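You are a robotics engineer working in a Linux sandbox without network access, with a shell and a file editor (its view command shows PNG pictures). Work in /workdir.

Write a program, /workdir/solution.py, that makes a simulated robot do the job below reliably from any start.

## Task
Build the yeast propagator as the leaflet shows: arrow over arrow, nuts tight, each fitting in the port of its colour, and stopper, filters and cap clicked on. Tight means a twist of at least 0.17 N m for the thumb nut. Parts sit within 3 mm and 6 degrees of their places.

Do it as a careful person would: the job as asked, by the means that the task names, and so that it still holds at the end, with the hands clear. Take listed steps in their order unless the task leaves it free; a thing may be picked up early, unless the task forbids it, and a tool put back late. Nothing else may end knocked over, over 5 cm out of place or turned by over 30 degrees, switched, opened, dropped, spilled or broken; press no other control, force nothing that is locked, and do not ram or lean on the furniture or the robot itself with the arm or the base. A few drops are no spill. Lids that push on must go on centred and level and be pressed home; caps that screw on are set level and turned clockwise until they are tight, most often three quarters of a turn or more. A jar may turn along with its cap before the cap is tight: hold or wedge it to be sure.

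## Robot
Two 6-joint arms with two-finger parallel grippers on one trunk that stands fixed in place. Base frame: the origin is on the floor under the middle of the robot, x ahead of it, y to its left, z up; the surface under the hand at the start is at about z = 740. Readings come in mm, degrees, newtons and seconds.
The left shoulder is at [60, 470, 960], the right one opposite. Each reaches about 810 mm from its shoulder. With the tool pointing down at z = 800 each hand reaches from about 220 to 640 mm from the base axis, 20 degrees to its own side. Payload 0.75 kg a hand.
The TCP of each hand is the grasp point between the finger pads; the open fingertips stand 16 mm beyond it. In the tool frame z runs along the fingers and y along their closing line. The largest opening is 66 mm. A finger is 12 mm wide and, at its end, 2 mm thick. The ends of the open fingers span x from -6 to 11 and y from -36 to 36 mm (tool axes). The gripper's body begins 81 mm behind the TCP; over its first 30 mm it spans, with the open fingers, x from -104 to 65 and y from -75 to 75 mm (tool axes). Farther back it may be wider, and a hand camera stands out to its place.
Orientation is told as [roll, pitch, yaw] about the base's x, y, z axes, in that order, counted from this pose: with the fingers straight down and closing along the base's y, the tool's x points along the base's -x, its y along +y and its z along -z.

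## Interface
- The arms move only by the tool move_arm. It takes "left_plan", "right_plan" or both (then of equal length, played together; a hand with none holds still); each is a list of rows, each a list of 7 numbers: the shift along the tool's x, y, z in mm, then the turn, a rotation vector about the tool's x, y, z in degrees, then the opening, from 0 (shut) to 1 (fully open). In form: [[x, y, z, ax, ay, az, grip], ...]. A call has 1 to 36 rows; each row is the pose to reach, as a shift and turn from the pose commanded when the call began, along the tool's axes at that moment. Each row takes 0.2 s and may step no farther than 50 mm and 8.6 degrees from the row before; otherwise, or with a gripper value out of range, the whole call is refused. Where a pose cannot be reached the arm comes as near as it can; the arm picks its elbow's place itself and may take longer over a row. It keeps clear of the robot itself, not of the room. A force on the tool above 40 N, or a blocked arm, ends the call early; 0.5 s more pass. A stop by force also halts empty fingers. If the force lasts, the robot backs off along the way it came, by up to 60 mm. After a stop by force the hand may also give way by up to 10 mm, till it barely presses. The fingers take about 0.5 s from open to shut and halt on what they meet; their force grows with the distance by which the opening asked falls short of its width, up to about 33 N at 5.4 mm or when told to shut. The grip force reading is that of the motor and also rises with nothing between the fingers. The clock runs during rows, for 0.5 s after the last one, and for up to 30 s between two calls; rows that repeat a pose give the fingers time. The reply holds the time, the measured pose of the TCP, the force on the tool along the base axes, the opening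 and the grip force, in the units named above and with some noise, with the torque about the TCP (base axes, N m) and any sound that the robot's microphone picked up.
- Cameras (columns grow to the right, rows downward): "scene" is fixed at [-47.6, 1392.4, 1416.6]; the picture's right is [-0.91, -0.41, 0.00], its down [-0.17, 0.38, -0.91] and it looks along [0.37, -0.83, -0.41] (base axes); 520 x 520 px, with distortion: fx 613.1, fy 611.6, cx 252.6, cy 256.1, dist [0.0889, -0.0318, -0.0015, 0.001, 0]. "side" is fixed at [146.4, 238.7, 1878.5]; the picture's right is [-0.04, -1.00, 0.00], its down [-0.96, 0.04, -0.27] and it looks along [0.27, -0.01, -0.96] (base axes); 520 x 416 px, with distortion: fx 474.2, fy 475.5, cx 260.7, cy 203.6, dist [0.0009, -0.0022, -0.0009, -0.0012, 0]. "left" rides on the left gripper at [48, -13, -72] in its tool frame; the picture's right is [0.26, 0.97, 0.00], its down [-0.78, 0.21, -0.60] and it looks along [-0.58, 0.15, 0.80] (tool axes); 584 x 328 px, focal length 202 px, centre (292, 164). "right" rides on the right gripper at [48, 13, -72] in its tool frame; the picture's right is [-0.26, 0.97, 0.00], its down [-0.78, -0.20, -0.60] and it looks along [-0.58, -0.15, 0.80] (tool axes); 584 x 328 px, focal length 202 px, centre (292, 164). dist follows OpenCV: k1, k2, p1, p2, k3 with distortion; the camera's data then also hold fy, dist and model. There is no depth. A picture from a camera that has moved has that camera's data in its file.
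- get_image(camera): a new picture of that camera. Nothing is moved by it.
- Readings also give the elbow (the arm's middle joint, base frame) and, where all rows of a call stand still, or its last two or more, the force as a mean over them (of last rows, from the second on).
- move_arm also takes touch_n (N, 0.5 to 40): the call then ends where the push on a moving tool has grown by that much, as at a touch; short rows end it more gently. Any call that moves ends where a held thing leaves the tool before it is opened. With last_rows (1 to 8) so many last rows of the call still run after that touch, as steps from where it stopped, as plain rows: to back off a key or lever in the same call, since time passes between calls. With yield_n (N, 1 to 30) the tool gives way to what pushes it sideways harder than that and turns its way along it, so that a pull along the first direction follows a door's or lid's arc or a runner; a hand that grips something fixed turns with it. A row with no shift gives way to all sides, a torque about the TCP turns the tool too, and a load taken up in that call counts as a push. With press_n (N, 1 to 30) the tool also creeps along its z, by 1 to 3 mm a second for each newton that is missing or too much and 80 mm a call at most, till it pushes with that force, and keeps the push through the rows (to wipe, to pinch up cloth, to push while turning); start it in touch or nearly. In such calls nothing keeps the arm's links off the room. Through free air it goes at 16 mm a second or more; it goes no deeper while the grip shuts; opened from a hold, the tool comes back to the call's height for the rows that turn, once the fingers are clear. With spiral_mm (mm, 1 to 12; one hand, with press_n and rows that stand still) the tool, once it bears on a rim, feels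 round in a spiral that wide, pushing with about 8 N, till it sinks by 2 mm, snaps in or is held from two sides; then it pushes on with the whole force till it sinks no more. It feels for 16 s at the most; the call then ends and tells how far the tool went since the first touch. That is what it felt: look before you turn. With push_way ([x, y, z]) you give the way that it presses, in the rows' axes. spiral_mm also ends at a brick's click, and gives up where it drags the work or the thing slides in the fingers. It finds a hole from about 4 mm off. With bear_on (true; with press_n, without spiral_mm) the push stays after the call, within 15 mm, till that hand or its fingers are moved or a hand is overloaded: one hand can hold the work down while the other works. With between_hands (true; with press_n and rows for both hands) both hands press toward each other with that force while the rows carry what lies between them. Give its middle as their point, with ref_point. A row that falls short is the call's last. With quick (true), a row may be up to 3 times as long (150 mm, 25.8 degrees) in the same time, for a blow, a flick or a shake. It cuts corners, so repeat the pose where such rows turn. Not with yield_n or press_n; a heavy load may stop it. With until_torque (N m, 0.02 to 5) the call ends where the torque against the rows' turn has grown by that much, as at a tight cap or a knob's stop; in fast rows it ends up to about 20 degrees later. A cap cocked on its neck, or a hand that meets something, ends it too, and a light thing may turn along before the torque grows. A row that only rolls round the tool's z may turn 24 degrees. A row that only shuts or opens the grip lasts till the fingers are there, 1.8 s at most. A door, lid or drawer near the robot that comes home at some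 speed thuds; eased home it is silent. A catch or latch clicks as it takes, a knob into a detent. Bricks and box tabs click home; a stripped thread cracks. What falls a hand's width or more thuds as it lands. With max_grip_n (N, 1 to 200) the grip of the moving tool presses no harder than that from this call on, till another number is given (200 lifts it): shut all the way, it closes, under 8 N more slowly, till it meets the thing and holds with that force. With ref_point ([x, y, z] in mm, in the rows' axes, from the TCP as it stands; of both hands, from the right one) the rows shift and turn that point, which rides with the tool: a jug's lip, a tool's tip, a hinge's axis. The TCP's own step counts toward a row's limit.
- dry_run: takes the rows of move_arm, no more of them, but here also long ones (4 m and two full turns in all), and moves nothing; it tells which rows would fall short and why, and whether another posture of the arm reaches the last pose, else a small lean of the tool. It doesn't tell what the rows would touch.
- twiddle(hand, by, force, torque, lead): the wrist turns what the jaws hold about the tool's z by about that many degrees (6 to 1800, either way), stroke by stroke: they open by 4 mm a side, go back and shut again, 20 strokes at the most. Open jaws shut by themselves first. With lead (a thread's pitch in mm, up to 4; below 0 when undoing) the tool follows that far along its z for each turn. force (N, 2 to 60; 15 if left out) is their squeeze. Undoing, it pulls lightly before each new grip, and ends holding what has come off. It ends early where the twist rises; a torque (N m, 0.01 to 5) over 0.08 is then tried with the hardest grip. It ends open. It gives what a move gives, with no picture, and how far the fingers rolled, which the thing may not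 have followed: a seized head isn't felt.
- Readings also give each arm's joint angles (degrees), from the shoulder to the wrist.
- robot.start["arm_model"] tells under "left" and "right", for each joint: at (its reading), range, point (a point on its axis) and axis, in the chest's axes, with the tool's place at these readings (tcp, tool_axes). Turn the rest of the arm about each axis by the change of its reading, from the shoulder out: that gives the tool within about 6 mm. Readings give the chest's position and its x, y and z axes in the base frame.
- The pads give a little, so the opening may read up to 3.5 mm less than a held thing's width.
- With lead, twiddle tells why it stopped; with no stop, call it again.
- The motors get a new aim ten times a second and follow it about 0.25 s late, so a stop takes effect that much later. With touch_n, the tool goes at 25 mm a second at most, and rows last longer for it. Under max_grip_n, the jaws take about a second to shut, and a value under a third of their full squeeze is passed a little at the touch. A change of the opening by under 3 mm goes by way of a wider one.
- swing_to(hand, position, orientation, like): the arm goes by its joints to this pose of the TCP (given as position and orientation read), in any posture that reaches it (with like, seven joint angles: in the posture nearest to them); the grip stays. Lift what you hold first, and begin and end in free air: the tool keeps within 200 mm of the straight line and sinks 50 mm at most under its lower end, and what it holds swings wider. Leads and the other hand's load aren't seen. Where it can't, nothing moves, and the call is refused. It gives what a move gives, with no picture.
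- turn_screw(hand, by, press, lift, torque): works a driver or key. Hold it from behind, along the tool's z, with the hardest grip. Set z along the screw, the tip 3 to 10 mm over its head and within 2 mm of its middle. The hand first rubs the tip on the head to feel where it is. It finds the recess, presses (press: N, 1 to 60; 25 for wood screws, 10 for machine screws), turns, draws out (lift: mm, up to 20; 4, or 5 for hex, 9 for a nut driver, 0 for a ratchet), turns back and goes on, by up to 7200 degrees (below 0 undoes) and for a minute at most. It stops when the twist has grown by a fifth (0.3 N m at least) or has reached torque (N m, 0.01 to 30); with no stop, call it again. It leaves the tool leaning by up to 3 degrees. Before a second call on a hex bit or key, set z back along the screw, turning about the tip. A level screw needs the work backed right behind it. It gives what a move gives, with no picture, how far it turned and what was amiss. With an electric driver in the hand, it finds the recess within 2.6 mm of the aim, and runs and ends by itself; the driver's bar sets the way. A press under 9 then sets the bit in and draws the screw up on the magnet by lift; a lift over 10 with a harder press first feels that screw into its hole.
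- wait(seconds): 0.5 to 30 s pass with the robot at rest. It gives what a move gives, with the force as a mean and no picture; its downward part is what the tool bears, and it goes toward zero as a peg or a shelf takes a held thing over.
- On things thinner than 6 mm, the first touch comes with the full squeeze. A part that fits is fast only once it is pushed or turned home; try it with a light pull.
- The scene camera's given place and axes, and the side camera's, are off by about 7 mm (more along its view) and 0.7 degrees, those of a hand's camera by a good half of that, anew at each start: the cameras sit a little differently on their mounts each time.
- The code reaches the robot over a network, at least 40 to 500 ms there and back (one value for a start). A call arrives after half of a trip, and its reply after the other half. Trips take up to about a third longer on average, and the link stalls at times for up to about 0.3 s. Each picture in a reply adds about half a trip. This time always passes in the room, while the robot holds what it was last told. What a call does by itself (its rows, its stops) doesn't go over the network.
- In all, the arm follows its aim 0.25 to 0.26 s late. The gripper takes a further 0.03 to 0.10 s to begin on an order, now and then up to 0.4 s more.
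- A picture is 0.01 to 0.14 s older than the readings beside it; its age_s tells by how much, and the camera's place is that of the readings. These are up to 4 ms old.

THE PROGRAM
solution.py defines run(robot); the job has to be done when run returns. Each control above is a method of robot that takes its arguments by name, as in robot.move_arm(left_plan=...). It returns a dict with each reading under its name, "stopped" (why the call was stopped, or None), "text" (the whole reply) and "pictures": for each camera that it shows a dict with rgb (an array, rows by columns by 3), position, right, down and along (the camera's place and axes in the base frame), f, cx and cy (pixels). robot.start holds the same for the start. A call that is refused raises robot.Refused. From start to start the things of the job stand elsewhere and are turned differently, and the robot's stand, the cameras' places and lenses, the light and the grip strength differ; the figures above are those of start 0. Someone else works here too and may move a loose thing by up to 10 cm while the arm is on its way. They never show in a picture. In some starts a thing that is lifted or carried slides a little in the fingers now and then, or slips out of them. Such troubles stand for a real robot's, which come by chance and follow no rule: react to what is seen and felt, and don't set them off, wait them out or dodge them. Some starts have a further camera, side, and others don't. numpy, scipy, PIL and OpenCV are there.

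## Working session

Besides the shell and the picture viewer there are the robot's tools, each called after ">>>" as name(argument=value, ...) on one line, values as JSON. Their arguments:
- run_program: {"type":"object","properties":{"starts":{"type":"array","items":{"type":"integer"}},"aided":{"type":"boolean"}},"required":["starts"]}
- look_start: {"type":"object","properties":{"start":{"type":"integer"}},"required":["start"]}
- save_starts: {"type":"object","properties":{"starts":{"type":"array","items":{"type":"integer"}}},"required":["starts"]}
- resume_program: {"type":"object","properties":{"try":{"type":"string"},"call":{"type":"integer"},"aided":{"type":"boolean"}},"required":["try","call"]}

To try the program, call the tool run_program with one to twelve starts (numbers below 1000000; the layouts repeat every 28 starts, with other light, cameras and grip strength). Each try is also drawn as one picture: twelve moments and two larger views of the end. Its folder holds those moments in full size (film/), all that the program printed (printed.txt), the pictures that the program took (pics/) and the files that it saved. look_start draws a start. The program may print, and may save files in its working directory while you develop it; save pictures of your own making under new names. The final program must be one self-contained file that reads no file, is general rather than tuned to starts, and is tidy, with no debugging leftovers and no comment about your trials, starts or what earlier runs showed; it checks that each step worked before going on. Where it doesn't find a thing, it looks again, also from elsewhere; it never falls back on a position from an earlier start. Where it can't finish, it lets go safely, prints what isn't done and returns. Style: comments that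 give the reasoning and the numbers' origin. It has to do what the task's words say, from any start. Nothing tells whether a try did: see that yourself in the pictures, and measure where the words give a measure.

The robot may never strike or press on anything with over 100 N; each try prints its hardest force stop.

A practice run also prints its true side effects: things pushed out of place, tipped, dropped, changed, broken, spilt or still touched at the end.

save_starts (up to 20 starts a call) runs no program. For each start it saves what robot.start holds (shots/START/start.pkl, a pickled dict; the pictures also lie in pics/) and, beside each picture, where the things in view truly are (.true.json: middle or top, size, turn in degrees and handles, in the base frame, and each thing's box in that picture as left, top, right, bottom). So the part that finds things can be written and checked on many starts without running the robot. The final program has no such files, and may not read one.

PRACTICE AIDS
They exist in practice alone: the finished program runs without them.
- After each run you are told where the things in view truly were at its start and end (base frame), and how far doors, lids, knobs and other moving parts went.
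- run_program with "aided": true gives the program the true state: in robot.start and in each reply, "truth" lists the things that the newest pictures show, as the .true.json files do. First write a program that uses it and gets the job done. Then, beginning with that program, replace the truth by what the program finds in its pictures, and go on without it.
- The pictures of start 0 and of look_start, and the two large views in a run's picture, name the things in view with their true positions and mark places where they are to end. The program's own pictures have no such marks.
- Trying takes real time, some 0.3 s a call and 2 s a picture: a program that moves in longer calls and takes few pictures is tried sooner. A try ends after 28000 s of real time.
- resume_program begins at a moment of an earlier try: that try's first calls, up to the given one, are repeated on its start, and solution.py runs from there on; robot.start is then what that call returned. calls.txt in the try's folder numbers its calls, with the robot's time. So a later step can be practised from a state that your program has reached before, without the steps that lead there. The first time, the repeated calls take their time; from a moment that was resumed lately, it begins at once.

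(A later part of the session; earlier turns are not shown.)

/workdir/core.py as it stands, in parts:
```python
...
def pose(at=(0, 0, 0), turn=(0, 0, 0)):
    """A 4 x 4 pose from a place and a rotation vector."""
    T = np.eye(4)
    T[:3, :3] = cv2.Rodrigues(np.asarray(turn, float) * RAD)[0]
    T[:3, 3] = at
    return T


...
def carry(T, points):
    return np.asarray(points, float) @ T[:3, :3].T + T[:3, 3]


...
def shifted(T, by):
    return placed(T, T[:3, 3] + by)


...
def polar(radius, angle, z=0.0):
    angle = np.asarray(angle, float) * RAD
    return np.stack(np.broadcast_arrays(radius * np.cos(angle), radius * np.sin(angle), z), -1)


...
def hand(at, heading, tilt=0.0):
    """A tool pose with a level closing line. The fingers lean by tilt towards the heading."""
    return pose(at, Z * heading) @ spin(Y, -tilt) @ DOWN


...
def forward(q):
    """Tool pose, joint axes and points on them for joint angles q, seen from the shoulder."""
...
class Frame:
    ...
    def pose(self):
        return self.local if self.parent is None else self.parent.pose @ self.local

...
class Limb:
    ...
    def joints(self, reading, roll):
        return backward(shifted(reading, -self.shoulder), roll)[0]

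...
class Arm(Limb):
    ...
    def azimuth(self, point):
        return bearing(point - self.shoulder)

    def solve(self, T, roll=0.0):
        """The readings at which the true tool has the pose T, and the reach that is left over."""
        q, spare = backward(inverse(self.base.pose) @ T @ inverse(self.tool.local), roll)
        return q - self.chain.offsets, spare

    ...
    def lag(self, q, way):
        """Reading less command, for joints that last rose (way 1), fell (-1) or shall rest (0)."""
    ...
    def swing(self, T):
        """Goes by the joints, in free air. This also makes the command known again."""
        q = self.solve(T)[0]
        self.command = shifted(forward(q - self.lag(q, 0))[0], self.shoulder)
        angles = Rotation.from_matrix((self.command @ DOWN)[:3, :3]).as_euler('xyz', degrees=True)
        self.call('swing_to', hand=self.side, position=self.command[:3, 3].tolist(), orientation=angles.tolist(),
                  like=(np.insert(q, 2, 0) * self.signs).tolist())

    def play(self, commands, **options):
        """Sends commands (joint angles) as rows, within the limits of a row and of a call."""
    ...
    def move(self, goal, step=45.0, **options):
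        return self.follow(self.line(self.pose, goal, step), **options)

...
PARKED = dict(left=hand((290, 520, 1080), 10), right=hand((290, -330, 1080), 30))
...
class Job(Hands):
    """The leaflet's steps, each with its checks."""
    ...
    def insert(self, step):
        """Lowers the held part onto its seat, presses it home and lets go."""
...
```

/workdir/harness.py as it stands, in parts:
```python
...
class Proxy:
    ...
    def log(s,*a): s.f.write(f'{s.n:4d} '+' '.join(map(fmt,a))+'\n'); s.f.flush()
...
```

```bash
cd /workdir; cat > exp5.py <<'EOF'
import core as c, numpy as np
from core import *
def main(robot,job):
    job=Job(robot); arm=job.left; rng=np.random.default_rng(0)
    arm.swing(PARKED['left'])
    for at,h,tilt in (((530,141,935),-35,0),((490,200,935),-30,0),((560,141,960),-35,28)):
        G=hand(at,h,tilt); arm.learnt=np.zeros((2,6))
        arm.move(shifted(G,20*Z)); arm.learnt=np.zeros((2,6)); c.log('POSE',at,arm.chain.q)
        for pat,rest in (((.3,.8,.7,.4,-1,.4),1),((.3,.9,.5,.4,-.5,.4),2)):
            pat=np.array(pat); way=np.sign(pat); bias=np.zeros(6); c.log('PAT',pat)
            for it in range(5):
                g=shifted(G,rng.normal(0,.7,3)); q=arm.solve(g)[0]
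                pre=q-pat-bias; lb,lf=arm.lag(q,-way),arm.lag(q,way)
                arm.play([pre-lb]*2+[pre+pat*s-lf for s in (.3,.6,.85,1)]+[pre+pat-lf]*rest)
                miss=arm.chain.q-q; c.log(' it',(arm.pose-g)[:3,3],'tip',carry(arm.pose,100*Z)-carry(g,100*Z),miss); last=pre+pat-lf
                bias+=miss
            p0=arm.pose; q0=arm.chain.q
            arm.play([last]*8); c.log(' rest',(arm.pose-p0)[:3,3],arm.chain.q-q0)
            p0=arm.pose; q0=arm.chain.q; adv=np.array([0,.8,0,0,0,0])
            arm.play([last+adv*s for s in (.3,.6,1,1)]); pred=arm.base.pose@forward(q0+adv)[0]
            c.log(' adv',(arm.pose-p0)[:3,3],'err',(arm.pose-pred)[:3,3],arm.chain.q-q0)
        # radial creep
        arm.move(G); out=polar(1,arm.azimuth(G[:3,3]))
        for d in (-8,8):
            arm.move(shifted(arm.pose,d*out),3,learn=False); q0=arm.chain.q; cmd=arm.joints(arm.command,0)
            arm.play([cmd]*10); c.log(' creep',d,arm.chain.q-q0,'lag',arm.chain.q-cmd-arm.lag(cmd,0))
EOF
cat > solution.py <<'EOF'
import sys; sys.path.insert(0,'/workdir')
import harness, exp5
def run(robot): harness.run(robot,exp5.main)
EOF
```

```text
(no output)
```

>>> run_program(starts=[26])

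```text
start 26: the program ran to its end; ended at 125 s after 61 calls; force stops 0; side effects: none; picture: runs/022_start26/film.png
truly, at the start (base frame, mm): propagator stand middle [530.0, 141.0, 821.0], turned -82.0 degrees; culture vessel middle [331.0, 211.0, 792.0], turned -90.0 degrees; baffle cage middle [327.0, -7.0, 782.0], turned -90.0 degrees; impeller middle [301.0, -124.0, 754.0], turned -67.0 degrees; impeller middle [283.0, -229.0, 754.0], turned -88.0 degrees; vessel gasket middle [327.0, 448.0, 746.0], turned -95.0 degrees; head plate middle [553.0, 405.0, 754.0], turned -96.0 degrees; acidity probe middle [679.0, -50.0, 820.0], turned -112.0 degrees; oxygen probe middle [662.0, -93.0, 820.0], turned -112.0 degrees; temperature probe middle [645.0, -135.0, 820.0], turned -112.0 degrees; air pipe middle [628.0, -178.0, 815.0], turned -112.0 degrees; sample pipe middle [611.0, -221.0, 815.0], turned -112.0 degrees; exhaust condenser middle [594.0, -264.0, 867.0], turned -112.0 degrees; thumb nut middle [378.0, -114.0, 752.0], turned 3.0 degrees; thumb nut middle [514.0, -166.0, 752.0], turned -26.0 degrees; thumb nut middle [400.0, -229.0, 752.0], turned -35.0 degrees
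truly, at the end (base frame, mm): propagator stand middle [530.0, 141.0, 821.0], turned -82.0 degrees; culture vessel middle [331.0, 211.0, 792.0], turned -90.0 degrees; baffle cage middle [327.0, -7.0, 782.0], turned -90.0 degrees; impeller middle [301.0, -124.0, 754.0], turned -67.0 degrees; impeller middle [283.0, -229.0, 754.0], turned -88.0 degrees; vessel gasket middle [327.0, 448.0, 746.0], turned -95.0 degrees; head plate middle [553.0, 405.0, 754.0], turned -96.0 degrees; acidity probe middle [679.0, -50.0, 820.0], turned -112.0 degrees; oxygen probe middle [662.0, -93.0, 820.0], turned -112.0 degrees; temperature probe middle [645.0, -135.0, 820.0], turned -112.0 degrees; air pipe middle [628.0, -178.0, 815.0], turned -112.0 degrees; sample pipe middle [611.0, -221.0, 815.0], turned -112.0 degrees; exhaust condenser middle [594.0, -264.0, 867.0], turned -112.0 degrees; thumb nut middle [378.0, -114.0, 752.0], turned 3.0 degrees; thumb nut middle [514.0, -166.0, 752.0], turned -26.0 degrees; thumb nut middle [400.0, -229.0, 752.0], turned -35.0 degrees
```

```bash
cd /workdir; ./lg 022 | grep -v " l off"
```

```text
 2 TEXT move_arm left hand out of reach, approached as far as the arm can: row 15 (row 15: the arm is stretched; short by 4.0 mm and .0 degrees)
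 2 POSE [530 141 935] [-35.06 57.65 15.5 -.11 107.15 -.39]
 2 PAT [.3 .8 .7 .4 -1. .4]
 3 it [-.99 5.19 -10.85] tip [-2.23 6.47 -10.83] [.3 -1.02 4.07 .2 -2.05 -.07]
 4 it [-2.37 .87 5.25] tip [-2. .19 5.25] [.01 -1.91 2.68 -.2 -1.17 -.02]
 5 it [.49 -1.16 3.89] tip [1.24 -1.91 3.9] [-.03 -.28 -.22 -.1 -.11 -.05]
 6 it [.49 .64 -3.23] tip [-.23 1.14 -3.23] [.08 .85 -1.02 . .67 .08]
 7 it [1.43 1.45 .37] tip [1.68 2.13 .37] [.06 .45 -.94 .4 .59 .02]
 8 rest [.1 -. -.] [.01 .05 -.1 . .05 .01]
 9 adv [-.3 .7 -8.5] err [.04 .46 -.5] [.04 .61 .46 -. -.27 .04]
 9 PAT [.3 .9 .5 .4 -.5 .4]
 10 it [-1.69 4.48 -4.28] tip [-2.45 5.22 -4.27] [.24 -1.42 3.56 .1 -1.54 -.15]
 11 it [-.59 .87 -.81] tip [-.59 .87 -.81] [.04 -.68 1.48 -. -.79 .14]
 12 it [-.16 .37 -4.65] tip [-.97 .72 -4.64] [.06 .47 -.01 -.1 .04 .14]
 13 it [.27 -.37 4.02] tip [1.08 -.72 4.02] [-.05 -.45 .1 .1 -.15 -.23]
 14 it [1.05 .12 2.85] tip [1.57 -.04 2.85] [.03 .12 -.79 .1 .36 .05]
 15 rest [. -. -.8] [. -.09 .32 -. -.23 -.]
 16 adv [-1.1 1.1 -10.7] err [-.79 .89 -2.69] [.03 .07 1.94 -. -1.1 .03]
 19 creep -8 [. -.05 .02 . .03 .] lag [.19 -.32 2.53 . -1.36 -.]
 21 creep 8 [.02 -.04 .08 . -.13 .02] lag [.08 -2.1 2.98 -. -1.55 -.11]
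 22 POSE [490 200 935] [-31.72 31.24 65.06 .1 83.61 -2.23]
 22 PAT [.3 .8 .7 .4 -1. .4]
 23 it [-.59 3.55 -1.89] tip [-.36 3.61 -1.89] [.26 -.54 1.28 .11 -.84 -.25]
 24 it [.22 -.75 .95] tip [-.02 -.81 .95] [-.02 .18 -.49 -.1 .41 .1]
 25 it [.26 2.89 .85] tip [.58 3.11 .85] [.21 -.4 .52 .21 -.21 .28]
 26 it [-1.05 -.72 -.06] tip [-.98 -.96 -.06] [-.09 -.19 .34 -.1 -.25 -.08]
 27 it [.86 .15 .51] tip [.17 .35 .52] [.11 .44 -.86 -.12 .81 .03]
 28 rest [-.4 .4 -.7] [.01 -.1 .31 . -.21 .01]
 29 adv [-. .6 -8.3] err [.34 .39 -1.2] [-.01 .79 .25 .18 -.33 -.04]
 29 PAT [.3 .9 .5 .4 -.5 .4]
 30 it [-.88 4.48 -.57] tip [-.49 4.46 -.57] [.34 -.83 1.52 .11 -.89 -.28]
 31 it [.44 .68 -1.35] tip [-.08 1.18 -1.35] [.06 .37 -.37 .09 .41 .14]
 32 it [-.05 .6 .74] tip [.16 .28 .74] [.09 -.27 .31 -.09 -.25 .21]
 33 it [-.5 -.58 -1.] tip [-.95 -.31 -1.] [-.08 .25 -.23 -.01 .28 .02]
 34 it [.81 -1.97 1.26] tip [1.33 -2.47 1.27] [-.11 .03 -.3 -.09 -.14 .01]
 35 rest [-.2 -.1 -.7] [-.02 .08 . -. .02 -.02]
 36 adv [-1.5 2. -8.1] err [-1.16 1.79 -.98] [-.04 .73 .32 .36 .17 -.09]
 39 creep -8 [. -.09 .09 . -. .] lag [.15 .55 .14 -.01 .1 .15]
 41 creep 8 [-. -.01 -.03 . -.06 -.] lag [.2 -1.43 1.39 -.1 -.57 .12]
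 42 POSE [560 141 960] [-33.07 29.84 66.31 -.93 55.97 1.79]
 42 PAT [.3 .8 .7 .4 -1. .4]
 43 it [-1.69 5.72 -1.22] tip [-1.68 6.01 -1.3] [.38 -.9 1.73 -.06 -.73 .12]
 44 it [1.15 .07 -.12] tip [1.13 .31 -.2] [.03 .27 -.47 .12 .29 .13]
 45 it [-.31 .28 -.34] tip [.07 .01 -.1] [.01 -.27 .62 -.03 -.65 .03]
 46 it [.34 -1.34 1.42] tip [.04 -1.24 1.26] [-.09 .3 -.86 . .75 -.18]
 47 it [-1.5 .53 -2.88] tip [-1.91 .49 -3.04] [.02 -.11 .69 -.2 -.37 .06]
 48 rest [.4 .2 -.9] [.02 .14 -.1 .05 .06 -.1]
 49 adv [. 1.3 -8.4] err [.08 1.25 -.05] [.01 .72 .11 .36 .05 .07]
 49 PAT [.3 .9 .5 .4 -.5 .4]
 50 it [-1.48 5.06 -1.95] tip [-1.32 5.56 -2.04] [.28 -.75 1.63 .19 -.78 -.21]
 51 it [1.17 -.4 2.07] tip [.84 -.59 1.99] [.11 .26 -.88 -.29 .73 .43]
 52 it [.04 .76 -1.64] tip [.11 .59 -1.55] [.1 -.08 .49 -.15 -.5 -.08]
 53 it [-1.21 -.24 -.91] tip [-1.52 .11 -1.15] [-.13 .02 .04 .16 .23 .06]
 54 it [1.09 -.37 1.02] tip [1.74 -.52 1.35] [-.02 -.04 -. .17 -.36 -.38]
 55 rest [-.2 .3 -.6] [.02 .01 .07 -.01 .02 .02]
 56 adv [-.5 1.5 -11.] err [-.47 1.48 -2.62] [-.02 1. -.03 .45 .41 -.1]
 59 creep -8 [.01 -.07 .06 -. .01 .01] lag [.14 .33 .4 .28 -.12 -.22]
 61 creep 8 [.01 -. -. -.01 -.09 .02] lag [.19 -1.51 1.56 -.07 -.68 -.05]
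 61 END t 125.4 real 119
```

```bash
cd /workdir; cat > exp5.py <<'EOF'
import core as c, numpy as np
from core import *
def main(robot,job):
    job=Job(robot); arm=job.left
    arm.swing(PARKED['left'])
    G=hand((490,200,935),-30,0); arm.move(shifted(G,20*Z)); arm.move(G)
    def raw(): return (np.array(job.reply['left_joint angles'])*arm.signs)[[0,1,3,4,5,6]]
    for name,j,step,first in (('q1',0,.03,.8),('q6',5,.1,1.5),('q4',3,.08,1.5),('q5',4,.08,1.5),('q3',2,.08,2),('q2',1,.04,2)):
        q=arm.joints(arm.command,0); e=np.eye(6)[j]; q=q+first*e
        arm.play([q]*2); q0=arm.chain.q; r0=raw(); out=[]; oth=[]
        for k in range(1,19):
            arm.play([q+k*step*e]); out.append((arm.chain.q-q0)[j]); oth.append(abs(np.delete(arm.chain.q-q0,j)).max())
        c.log(name,step,np.array(out)); c.log('   others',np.array(oth),'end',arm.chain.q-q0,raw()-r0)
    # one big step against many small ones, there and back
    for n in (1,1,8,8):
        q=arm.joints(arm.command,0); out=[]
        for rep in range(3):
            for d in (np.array([1.,2.5,2.5,1.5,-1.5,1.5]),):
                arm.play([q-d]*2); a=arm.chain.q-q+d
                arm.play([q-d+d*s for s in np.linspace(0,1,n+1)[1:]]+[q]); c.log('rows',n,'back',a,'fwd',arm.chain.q-q)
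EOF
```

```text
(no output)
```

>>> run_program(starts=[26])

```text
start 26: the program ran to its end; ended at 135 s after 141 calls; force stops 0; side effects: none; picture: runs/023_start26/film.png
truly, at the start (base frame, mm): propagator stand middle [530.0, 141.0, 821.0], turned -82.0 degrees; culture vessel middle [331.0, 211.0, 792.0], turned -90.0 degrees; baffle cage middle [327.0, -7.0, 782.0], turned -90.0 degrees; impeller middle [301.0, -124.0, 754.0], turned -67.0 degrees; impeller middle [283.0, -229.0, 754.0], turned -88.0 degrees; vessel gasket middle [327.0, 448.0, 746.0], turned -95.0 degrees; head plate middle [553.0, 405.0, 754.0], turned -96.0 degrees; acidity probe middle [679.0, -50.0, 820.0], turned -112.0 degrees; oxygen probe middle [662.0, -93.0, 820.0], turned -112.0 degrees; temperature probe middle [645.0, -135.0, 820.0], turned -112.0 degrees; air pipe middle [628.0, -178.0, 815.0], turned -112.0 degrees; sample pipe middle [611.0, -221.0, 815.0], turned -112.0 degrees; exhaust condenser middle [594.0, -264.0, 867.0], turned -112.0 degrees; thumb nut middle [378.0, -114.0, 752.0], turned 3.0 degrees; thumb nut middle [514.0, -166.0, 752.0], turned -26.0 degrees; thumb nut middle [400.0, -229.0, 752.0], turned -35.0 degrees
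truly, at the end (base frame, mm): propagator stand middle [530.0, 141.0, 821.0], turned -82.0 degrees; culture vessel middle [331.0, 211.0, 792.0], turned -90.0 degrees; baffle cage middle [327.0, -7.0, 782.0], turned -90.0 degrees; impeller middle [301.0, -124.0, 754.0], turned -67.0 degrees; impeller middle [283.0, -229.0, 754.0], turned -88.0 degrees; vessel gasket middle [327.0, 448.0, 746.0], turned -95.0 degrees; head plate middle [553.0, 405.0, 754.0], turned -96.0 degrees; acidity probe middle [679.0, -50.0, 820.0], turned -112.0 degrees; oxygen probe middle [662.0, -93.0, 820.0], turned -112.0 degrees; temperature probe middle [645.0, -135.0, 820.0], turned -112.0 degrees; air pipe middle [628.0, -178.0, 815.0], turned -112.0 degrees; sample pipe middle [611.0, -221.0, 815.0], turned -112.0 degrees; exhaust condenser middle [594.0, -264.0, 867.0], turned -112.0 degrees; thumb nut middle [378.0, -114.0, 752.0], turned 3.0 degrees; thumb nut middle [514.0, -166.0, 752.0], turned -26.0 degrees; thumb nut middle [400.0, -229.0, 752.0], turned -35.0 degrees
```

```bash
cd /workdir; W=260 ./lg 023 | grep -v " l off"
```

```text
 22 q1 .03 [. .02 .02 .01 .06 .07 .09 .1 .22 .22 .35 .36 .36 .37 .33 .34 .51 .51]
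 22 others [.08 .07 .08 .22 .36 .4 .41 .41 .39 .39 .39 .41 .41 .4 .41 .43 .47 .51] end [.51 .51 -.11 .18 .11 -.12] [.5 .4 . .2 .1 -.1]
 41 q6 .1 [-. -. .08 .39 .4 .4 .37 .92 .93 .93 .93 .93 1.3 1.3 1.36 1.35 1.54 1.48]
 41 others [.07 .07 .1 .24 .28 .37 .4 .27 .3 .31 .31 .31 .31 .33 .21 .19 .17 .4] end [.1 .06 .03 .12 -.4 1.48] [.1 .1 . .1 -.4 1.5]
 60 q4 .08 [-. . .1 .51 .51 .51 .51 .51 .92 .91 .91 .91 1.42 1.42 1.42 1.42 1.52 1.52]
 60 others [.05 .14 .18 .25 .2 .19 .22 .26 .32 .25 .24 .23 .18 .18 .18 .21 .31 .34] end [.06 .14 -.34 1.52 .15 .13] [. .1 -.3 1.6 .1 .1]
 79 q5 .08 [. -.02 -.09 -.02 -.02 -.04 .05 .01 .11 .09 .07 .56 .56 .57 .57 .89 .89 1.02]
 79 others [. .01 .29 .51 .51 .55 .53 .59 .66 .93 .95 .75 .75 .76 .76 .78 .79 .74] end [-.04 -.05 .74 .04 1.02 -.09] [. -.1 .8 . 1. .]
 98 q3 .08 [.1 .49 .55 .77 .76 .78 .85 .75 .96 1.03 1.07 1.46 1.51 1.48 1.41 1.42 1.68 1.76]
 98 others [.03 .05 .15 .13 .03 .06 .1 .06 .06 .11 .14 .24 .29 .19 .06 .08 .19 .26] end [-.03 . 1.76 .04 -.26 -.06] [. .1 1.7 . -.2 .]
 117 q2 .04 [. -.01 -.02 .03 .03 .03 .01 .09 .58 .64 .57 .57 .71 .71 .78 .71 .69 .71]
 117 others [.04 .08 .12 .08 .29 .37 .43 .35 .4 .44 .32 .32 .41 .41 .34 .12 .2 .16] end [-. .71 .16 .03 .02 -.01] [. .8 .2 . .1 .]
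 119 rows 1 back [.18 1.9 .83 .25 .1 .13] fwd [.2 .06 .68 -.12 -.28 -.24]
 121 rows 1 back [.18 1.31 2.11 .17 -.8 .22] fwd [.05 .34 -.04 .05 .17 -.38]
 123 rows 1 back [.46 2.12 .42 .01 .28 .54] fwd [.23 .33 -. -.11 .32 -.18]
 125 rows 1 back [.39 2.09 .47 .2 .14 .45] fwd [.23 -.17 .9 .2 -.19 -.15]
 127 rows 1 back [.31 1.53 1.69 .39 -.51 .34] fwd [.6 -.03 .95 .28 -.5 .29]
 129 rows 1 back [.33 1.54 1.79 .29 -.73 .36] fwd [.18 .15 .82 .2 -.52 -.22]
 131 rows 8 back [-.11 2.22 .93 .23 -.43 -.07] fwd [.05 .18 .02 -.02 .15 -.18]
 133 rows 8 back [.07 1.78 .81 .15 .13 .14] fwd [.03 .48 -.32 -.03 .5 -.28]
 135 rows 8 back [.13 2.02 .67 .28 .02 .29] fwd [.3 .05 .08 -.19 .32 -.01]
 137 rows 8 back [.24 1.59 1.11 .18 -.19 .3] fwd [.23 .22 -.04 .09 .06 -.12]
 139 rows 8 back [.13 2.11 .52 .16 .18 .2] fwd [.04 .08 .05 .08 .12 -.2]
 141 rows 8 back [.4 1.24 1.86 .31 -.49 .53] fwd [.19 .42 -.09 -.09 .41 -.02]
 141 END t 134.8 real 59
```

```bash
cd /workdir && ls && wc -l src/*.py && cat src/a_geometry.py src/b_shapes.py
```

```text
__pycache__
arm1.pkl
arm1.py
ba1.pkl
ba1.py
base.py
blobs0.py
build.py
core.py
dv.py
ef.py
exp1.py
exp2.py
exp3.py
exp4.py
exp5.py
harness.py
jd.py
kin.py
lay.py
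lg
pics
plan.py
prep.pkl
prof.py
runs
shots
show.py
solution.py
src
start0
t1.py
t10.py
t11.py
t12.py
t13.py
t14.py
t15.py
t16.py
t17.py
t2.py
t3.py
t4.py
t5.py
t6.py
t7.py
t8.py
t9.py
tools.py
tube.py
tune.py
v
  126 src/a_geometry.py
  153 src/b_shapes.py
  317 src/c_estimate.py
   62 src/d_eye.py
  265 src/e_find.py
  161 src/f_arm.py
  155 src/g_rig.py
  187 src/h_hands.py
  220 src/i_job.py
 1646 total
"""Builds the yeast propagator of the leaflet with two soft arms and their hand cameras.

The arms' readings are off by several degrees, while the fits leave half a millimetre. So the
program first calibrates each arm against the parts themselves, and then keeps one estimate of
arms and parts that every further picture refines. Lengths are in mm, angles in degrees.
"""
import functools
import itertools

import cv2
import numpy as np
from scipy.spatial import ConvexHull
from scipy.spatial.transform import Rotation

TABLE = 740.0
RAD = np.pi / 180
X, Y, Z = np.eye(3)
norm = np.linalg.norm
log = keep = lambda *a: None  # DEBUG


class Trouble(Exception):
    """A step did not work out; the text tells how."""


# ---------------------------------------------------------------------------- poses

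def pose(at=(0, 0, 0), turn=(0, 0, 0)):
    """A 4 x 4 pose from a place and a rotation vector."""
    T = np.eye(4)
    T[:3, :3] = cv2.Rodrigues(np.asarray(turn, float) * RAD)[0]
    T[:3, 3] = at
    return T


def spin(axis, angle):
    return pose(turn=axis * angle)


def inverse(T):
    out = np.eye(4)
    out[:3, :3] = T[:3, :3].T
    out[:3, 3] = -T[:3, 3] @ T[:3, :3]
    return out


def carry(T, points):
    return np.asarray(points, float) @ T[:3, :3].T + T[:3, 3]


def turn_of(T):
    return Rotation.from_matrix(T[:3, :3]).as_rotvec(degrees=True)


def placed(T, at):
    out = T.copy()
    out[:3, 3] = at
    return out


def shifted(T, by):
    return placed(T, T[:3, 3] + by)


def bearing(v):
    return np.arctan2(v[1], v[0]) / RAD


def polar(radius, angle, z=0.0):
    angle = np.asarray(angle, float) * RAD
    return np.stack(np.broadcast_arrays(radius * np.cos(angle), radius * np.sin(angle), z), -1)


def wrap(angle, period=360):
    return (angle + period / 2) % period - period / 2


def lean(T):
    """Angle between a pose's z axis and the vertical."""
    return np.arccos(np.clip(T[2, 2], -1, 1)) / RAD


# ---------------------------------------------------------------------------- kinematics

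DOWN = spin(Y, 180)                    # the tool's orientation that reads [0, 0, 0]
UPPER_ARM = np.array([59.55, 0, 300])  # link lengths, from the joints' places in arm_model
FOREARM = 300.0
HAND = 199.8
LOWEST = np.array([-170, -101, 5, -170, -101, -168.])    # the joints' ranges, less a margin
HIGHEST = np.array([170, 67.5, 175, 170, 122, 168.])


def hand(at, heading, tilt=0.0):
    """A tool pose with a level closing line. The fingers lean by tilt towards the heading."""
    return pose(at, Z * heading) @ spin(Y, -tilt) @ DOWN


def heading_of(T):
    return wrap(bearing(T[:3, 1]) - 90)


def forward(q):
    """Tool pose, joint axes and points on them for joint angles q, seen from the shoulder."""
    T, axes, points = np.eye(4), [], []
    links = (0 * Z, UPPER_ARM, FOREARM * Z, 0 * Z, 0 * Z, 0 * Z)
    for axis, angle, link in zip((Z, Y, Y, Z, Y, Z), q, (0 * Z,) + links):
        T = T @ pose(link, axis * angle)
        axes.append(T[:3, :3] @ axis)
        points.append(T[:3, 3])
    return T @ pose(HAND * Z), np.array(axes), np.array(points)


def backward(T, roll=0.0):
    """Joint angles for a tool pose seen from the shoulder, and the reach that is left over. Of the
    wrist's two postures it takes the one whose forearm roll is nearer to roll."""
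    wrist = T[:3, 3] - HAND * T[:3, 2]
    upper, far = norm(UPPER_ARM), norm(wrist)
    crook = np.arctan2(UPPER_ARM[0], UPPER_ARM[2])
    bend = np.arccos(np.clip((far ** 2 - upper ** 2 - FOREARM ** 2) / (2 * upper * FOREARM), -1, 1))
    shoulder = (np.arctan2(norm(wrist[:2]), wrist[2]) - crook
                - np.arctan2(FOREARM * np.sin(bend), upper + FOREARM * np.cos(bend)))
    q = [bearing(wrist), shoulder / RAD, (bend + crook) / RAD]
    rest = inverse(spin(Z, q[0]) @ spin(Y, q[1] + q[2])) @ T
    side = 1 if rest[:3, 2] @ polar(1, roll) >= 0 else -1
    q += [bearing(side * rest[:2, 2]), side * lean(rest), bearing(side * rest[2, :2] * (-1, 1))]
    return np.array(q), upper + FOREARM - far


# ---------------------------------------------------------------------------- shapes

def tube(radius, low, high, edges='', bore=0.0, at=(0, 0)):
    """An upright tube. Edges that show in pictures: top, bottom, inner top, inner foot, sides."""
    return (at[0], at[1], bore, radius, low, high), edges


def block(low, high, turn=0.0):
    return carry(spin(Z, turn), list(itertools.product(*zip(low, high))))


def around(make, count):
    """What make(angle) gives, for count equal angles."""
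    return [item for k in range(count) for item in make(360 * k / count)]


def arrow(z):
    corners = [(-90.3, 0, z), (-75.3, 9, z), (-75.3, -9, z)]
    return list(itertools.combinations(corners, 2))


class Shape:
    """Tubes and convex blocks that hide what lies behind them, and edges to fit to pictures."""
    GAP = 0.75      # spacing of the points on the edges

    def __init__(self, tubes=(), blocks=(), lines=(), clear=False):
        self.tubes = np.array([t for t, _ in tubes], float).reshape(-1, 6)
        self.planes = [np.unique(ConvexHull(b).equations.round(5), axis=0) for b in blocks]
        self.clear = clear
        rows = []       # point, tangent, count along the edge, signed radius on a side, edge number
        for (x, y, bore, radius, low, high), edges in tubes:
            centre = np.array([x, y, 0])
            for mark, r, z in (('t', radius, high), ('b', radius, low), ('i', bore, high), ('f', bore, low)):
                if mark in edges:
                    a = np.linspace(0, 360, int(2 * np.pi * r / self.GAP), endpoint=False)
                    self._edge(rows, centre + polar(r, a, z), polar(1, a + 90))
            for r in (radius, -radius) if 's' in edges else ():
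                self._edge(rows, self._between(centre + low * Z, centre + high * Z), Z, r)
        for a, b in np.array(lines, float).reshape(-1, 2, 3):
            self._edge(rows, self._between(a, b), (b - a) / norm(b - a))
        self.edges = np.vstack(rows) if rows else np.zeros((0, 9))
        skin = [np.array([x, y, 0]) + polar(radius, np.linspace(0, 360, 8 + int(radius * 1.3)), z)
                for x, y, _, radius, low, high in self.tubes
                for z in np.linspace(low, high, 2 + int((high - low) / 8))]
        for b in blocks:
            hull = ConvexHull(b)
            skin += [np.linspace(b[i], b[j], 2 + int(norm(b[i] - b[j]) / 6))
                     for face in hull.simplices for i, j in itertools.combinations(face, 2)]
        self.skin = np.unique(np.vstack(skin + [self.edges[::8, :3]]).round(1), axis=0)
        self.middle = (self.skin.min(0) + self.skin.max(0)) / 2
        self.size = norm(self.skin - self.middle, axis=1).max()

    def _between(self, a, b):
        """Points along a straight edge, short of its corners."""
        step = (b - a) / norm(b - a)
        return a + np.arange(1, norm(b - a) - 0.99, self.GAP)[:, None] * step

    @staticmethod
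    def _edge(rows, points, tangent, side=0.0):
        part = np.zeros((len(points), 9))
        part[:, :3], part[:, 3:6], part[:, 6] = points, tangent, np.arange(len(points))
        part[:, 7:] = side, len(rows)
        rows.append(part)

    def outline(self, eye, gap):
        """Edge points about gap apart, as seen from eye, with their tangents and edge numbers."""
        rows = self.edges[self.edges[:, 6] % max(1, round(gap / self.GAP)) == 0]
        away = eye[:2] - rows[:, :2]
        far = norm(away, axis=1) + 1e-9
        angle = np.arctan2(away[:, 1], away[:, 0]) + np.arccos(np.clip(rows[:, 7] / far, -1, 1))
        points = rows[:, :3] + polar(rows[:, 7], angle / RAD)
        keep = far > 1.5 * abs(rows[:, 7])
        return points[keep], rows[keep, 3:6], rows[keep, 8]

    def hides(self, eye, points, margin):
        """Which points lie behind the shape, grown by margin, as seen from eye."""
        rays = points - eye
        hidden = np.zeros(len(points), bool)
        if len(self.tubes):
            x, y, bore, radius, low, high = self.tubes[:1 if self.clear else None].T
            rise = rays[:, 2:] + 1e-9
            ends = np.clip([(low - margin - eye[2]) / rise, (high + margin - eye[2]) / rise], 0, 1)
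            first, last = ends.min(0), ends.max(0)
            x, y = eye[0] - x, eye[1] - y
            a = (rays[:, :2] ** 2).sum(1, keepdims=True) + 1e-9
            b = rays[:, :1] * x + rays[:, 1:2] * y
            nearest, at_first, at_last = (a * t * t + 2 * b * t + x * x + y * y
                                          for t in (np.clip(-b / a, first, last), first, last))
            in_bore = (bore > 0) & (np.maximum(at_first, at_last) < (bore - margin) ** 2)
            hidden |= ((last > first) & (nearest < (radius + margin) ** 2) & ~in_bore).any(1)
        for planes in self.planes:
            rate = rays @ planes[:, :3].T + 1e-12
            cross = (margin - planes[:, :3] @ eye - planes[:, 3]) / rate
            hidden |= (np.where(rate < 0, cross, 0).max(1).clip(0)
                       < np.where(rate > 0, cross, 1).min(1).clip(None, 1))
        return hidden

    def gaps(self, points):
        """Distances of points from the shape, too small rather than too large."""
        gaps = [(points @ p[:, :3].T + p[:, 3]).max(1) for p in self.planes]
        for x, y, bore, radius, low, high in self.tubes:
            r, z = norm(points[:, :2] - (x, y), axis=1), points[:, 2]
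            gaps.append(np.max([r - radius, bore - r, z - high, low - z], axis=0))
        return np.min(gaps, axis=0)


# All sizes are measured in close-ups. Each part's origin is the middle of its lowest face; the x
# axes of stand and head plate point away from their arrows.
STUDS = polar(83.1, [0, 125, -125])
PORTS = {colour: polar(43.1, angle) for colour, angle in dict(
    red=30, white=90, black=150, yellow=-150, green=-90, blue=-30).items()}
SLOT_PITCH = 46.0
RACK_TOP = 108.0

STAND = Shape([tube(100, 0, 32, 'tb'), tube(96, 32, 34), tube(72, 35.5, 45, 'tbf', bore=65.6)]
              + [tube(5, 36, 139.5, 's', at=s) for s in STUDS]
              + [tube(2.9, 139.5, 160, 's', at=s) for s in STUDS], lines=arrow(35.7))
VESSEL = Shape([tube(65, 0, 5, 'b'), tube(65, 5, 100, 'fs', bore=62), tube(69, 100, 105, 'i', bore=62)], clear=True)
CAGE = Shape([tube(60, 0, 4, 'ti', bore=52), tube(7.5, 0, 12), tube(4, 12, 76, 's')],
             around(lambda a: [block((52, -1, 4), (60, 1, 85), a)], 4),
             around(lambda a: [carry(spin(Z, a), [(9, y, 4), (51, y, 4)]) for y in (-3.7, 3.7)]
                    + [carry(spin(Z, a), [(60, 0, 10), (60, 0, 85)])], 4))
IMPELLER = Shape([tube(9, 0, 28, 'ti', bore=4.5)], around(lambda a: [block((9, -1, 0), (25.7, 1, 12), a)], 6),
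                 around(lambda a: [carry(spin(Z, a), [(10, y, 12), (25.7, y, 12)]) for y in (-1, 1)]
                        + [carry(spin(Z, a), [(25.7, 0, 4), (25.7, 0, 12)])], 6))
GASKET = Shape([tube(61.5, 0, 8, 'f', bore=57), tube(69, 8, 12, 'ti', bore=57)])
PLATE = Shape([tube(96, 0, 6.2, 'tb'), tube(14, 6.2, 28, 'ts', bore=8.2)]
              + [tube(11.4, 6.2, 14, 'tb', bore=6, at=p) for p in PORTS.values()]
              + [tube(3.5, 6, 6.2, 't', at=s) for s in STUDS], lines=arrow(6.2))
NUT = Shape([tube(7.5, 0, 10, 'sb'), tube(12.5, 10, 24.2, 'tbs')])
PROBE = Shape([tube(6, 0, 95, 's'), tube(8.9, 95, 125, 'ts'), tube(5, 125, 135, 'ts')])
PIPE = Shape([tube(3, 0, 80, 's'), tube(6, 86, 98), tube(8.9, 98, 120, 'ts'), tube(4, 120, 131, 'ts')])
CONDENSER = Shape([tube(8, 0, 22, 's'), tube(13.2, 22, 66, 's'), tube(13, 66, 72.4, 'tb'), tube(4, 72.4, 83, 'ts')])
STOPPER = Shape([tube(5.7, 0, 11, 's'), tube(8.6, 11, 25.8, 'tbs')])
EXHAUST_FILTER = Shape([tube(8.8, 0, 18, 's'), tube(19, 18, 24, 'tbs'), tube(3.5, 26, 33.3, 'ts')])
AIR_FILTER = Shape([tube(8.8, 0, 18, 's'), tube(15, 18, 24, 'tbs'), tube(3.3, 26, 33.3, 's')])
CAP = Shape([tube(8.2, 0, 19.2, 'tbs')])
RACK = Shape(blocks=[block((-27, -18, 96), (257, 18, RACK_TOP)), block((-27, -33, 0), (257, 33, 6))]
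             + [block((x, -18, 6), (x + 5, 18, 96)) for x in (-27, 252)])

# The gripper in the tool's axes. A finger is a wedge whose inner face is y = 0 at its tip.
FINGER = [np.array([(x, y, z) for xs, ys, z in (((-1.3, 8.4), (0, 2), 16), ((-22, 21), (5, 27), -46))
                    for x in xs for y in ys]), block((-24, 5, -81), (32, 42, -46))]
FINGERS = {side: Shape(blocks=[b * (1, side, 1) for b in FINGER]) for side in (1, -1)}
PALM = Shape(blocks=[block((-28, -75, -115), (32, 75, -78)), block((-30, -32, -240), (30, 32, -115)),
                     block((-111, -22, -138), (-28, 22, -90))])
LENS = Shape(blocks=[block((32, -32, -111), (68, 32, -64))])
OPEN = 65.9
# The outline of the open fingers, as the hand's own camera sees it.
FINGERTIPS = Shape(lines=[(np.array(line) + OPEN / 2 * Y) * (1, side, 1) for side in (1, -1) for line in (
    [(8.38, 1.95, 16), (14.47, 15.06, -14)], [(-1.31, 0, 16), (-11.87, 2.88, -14)], [(-1.31, 0, 16), (8.38, 0, 16)])])
```

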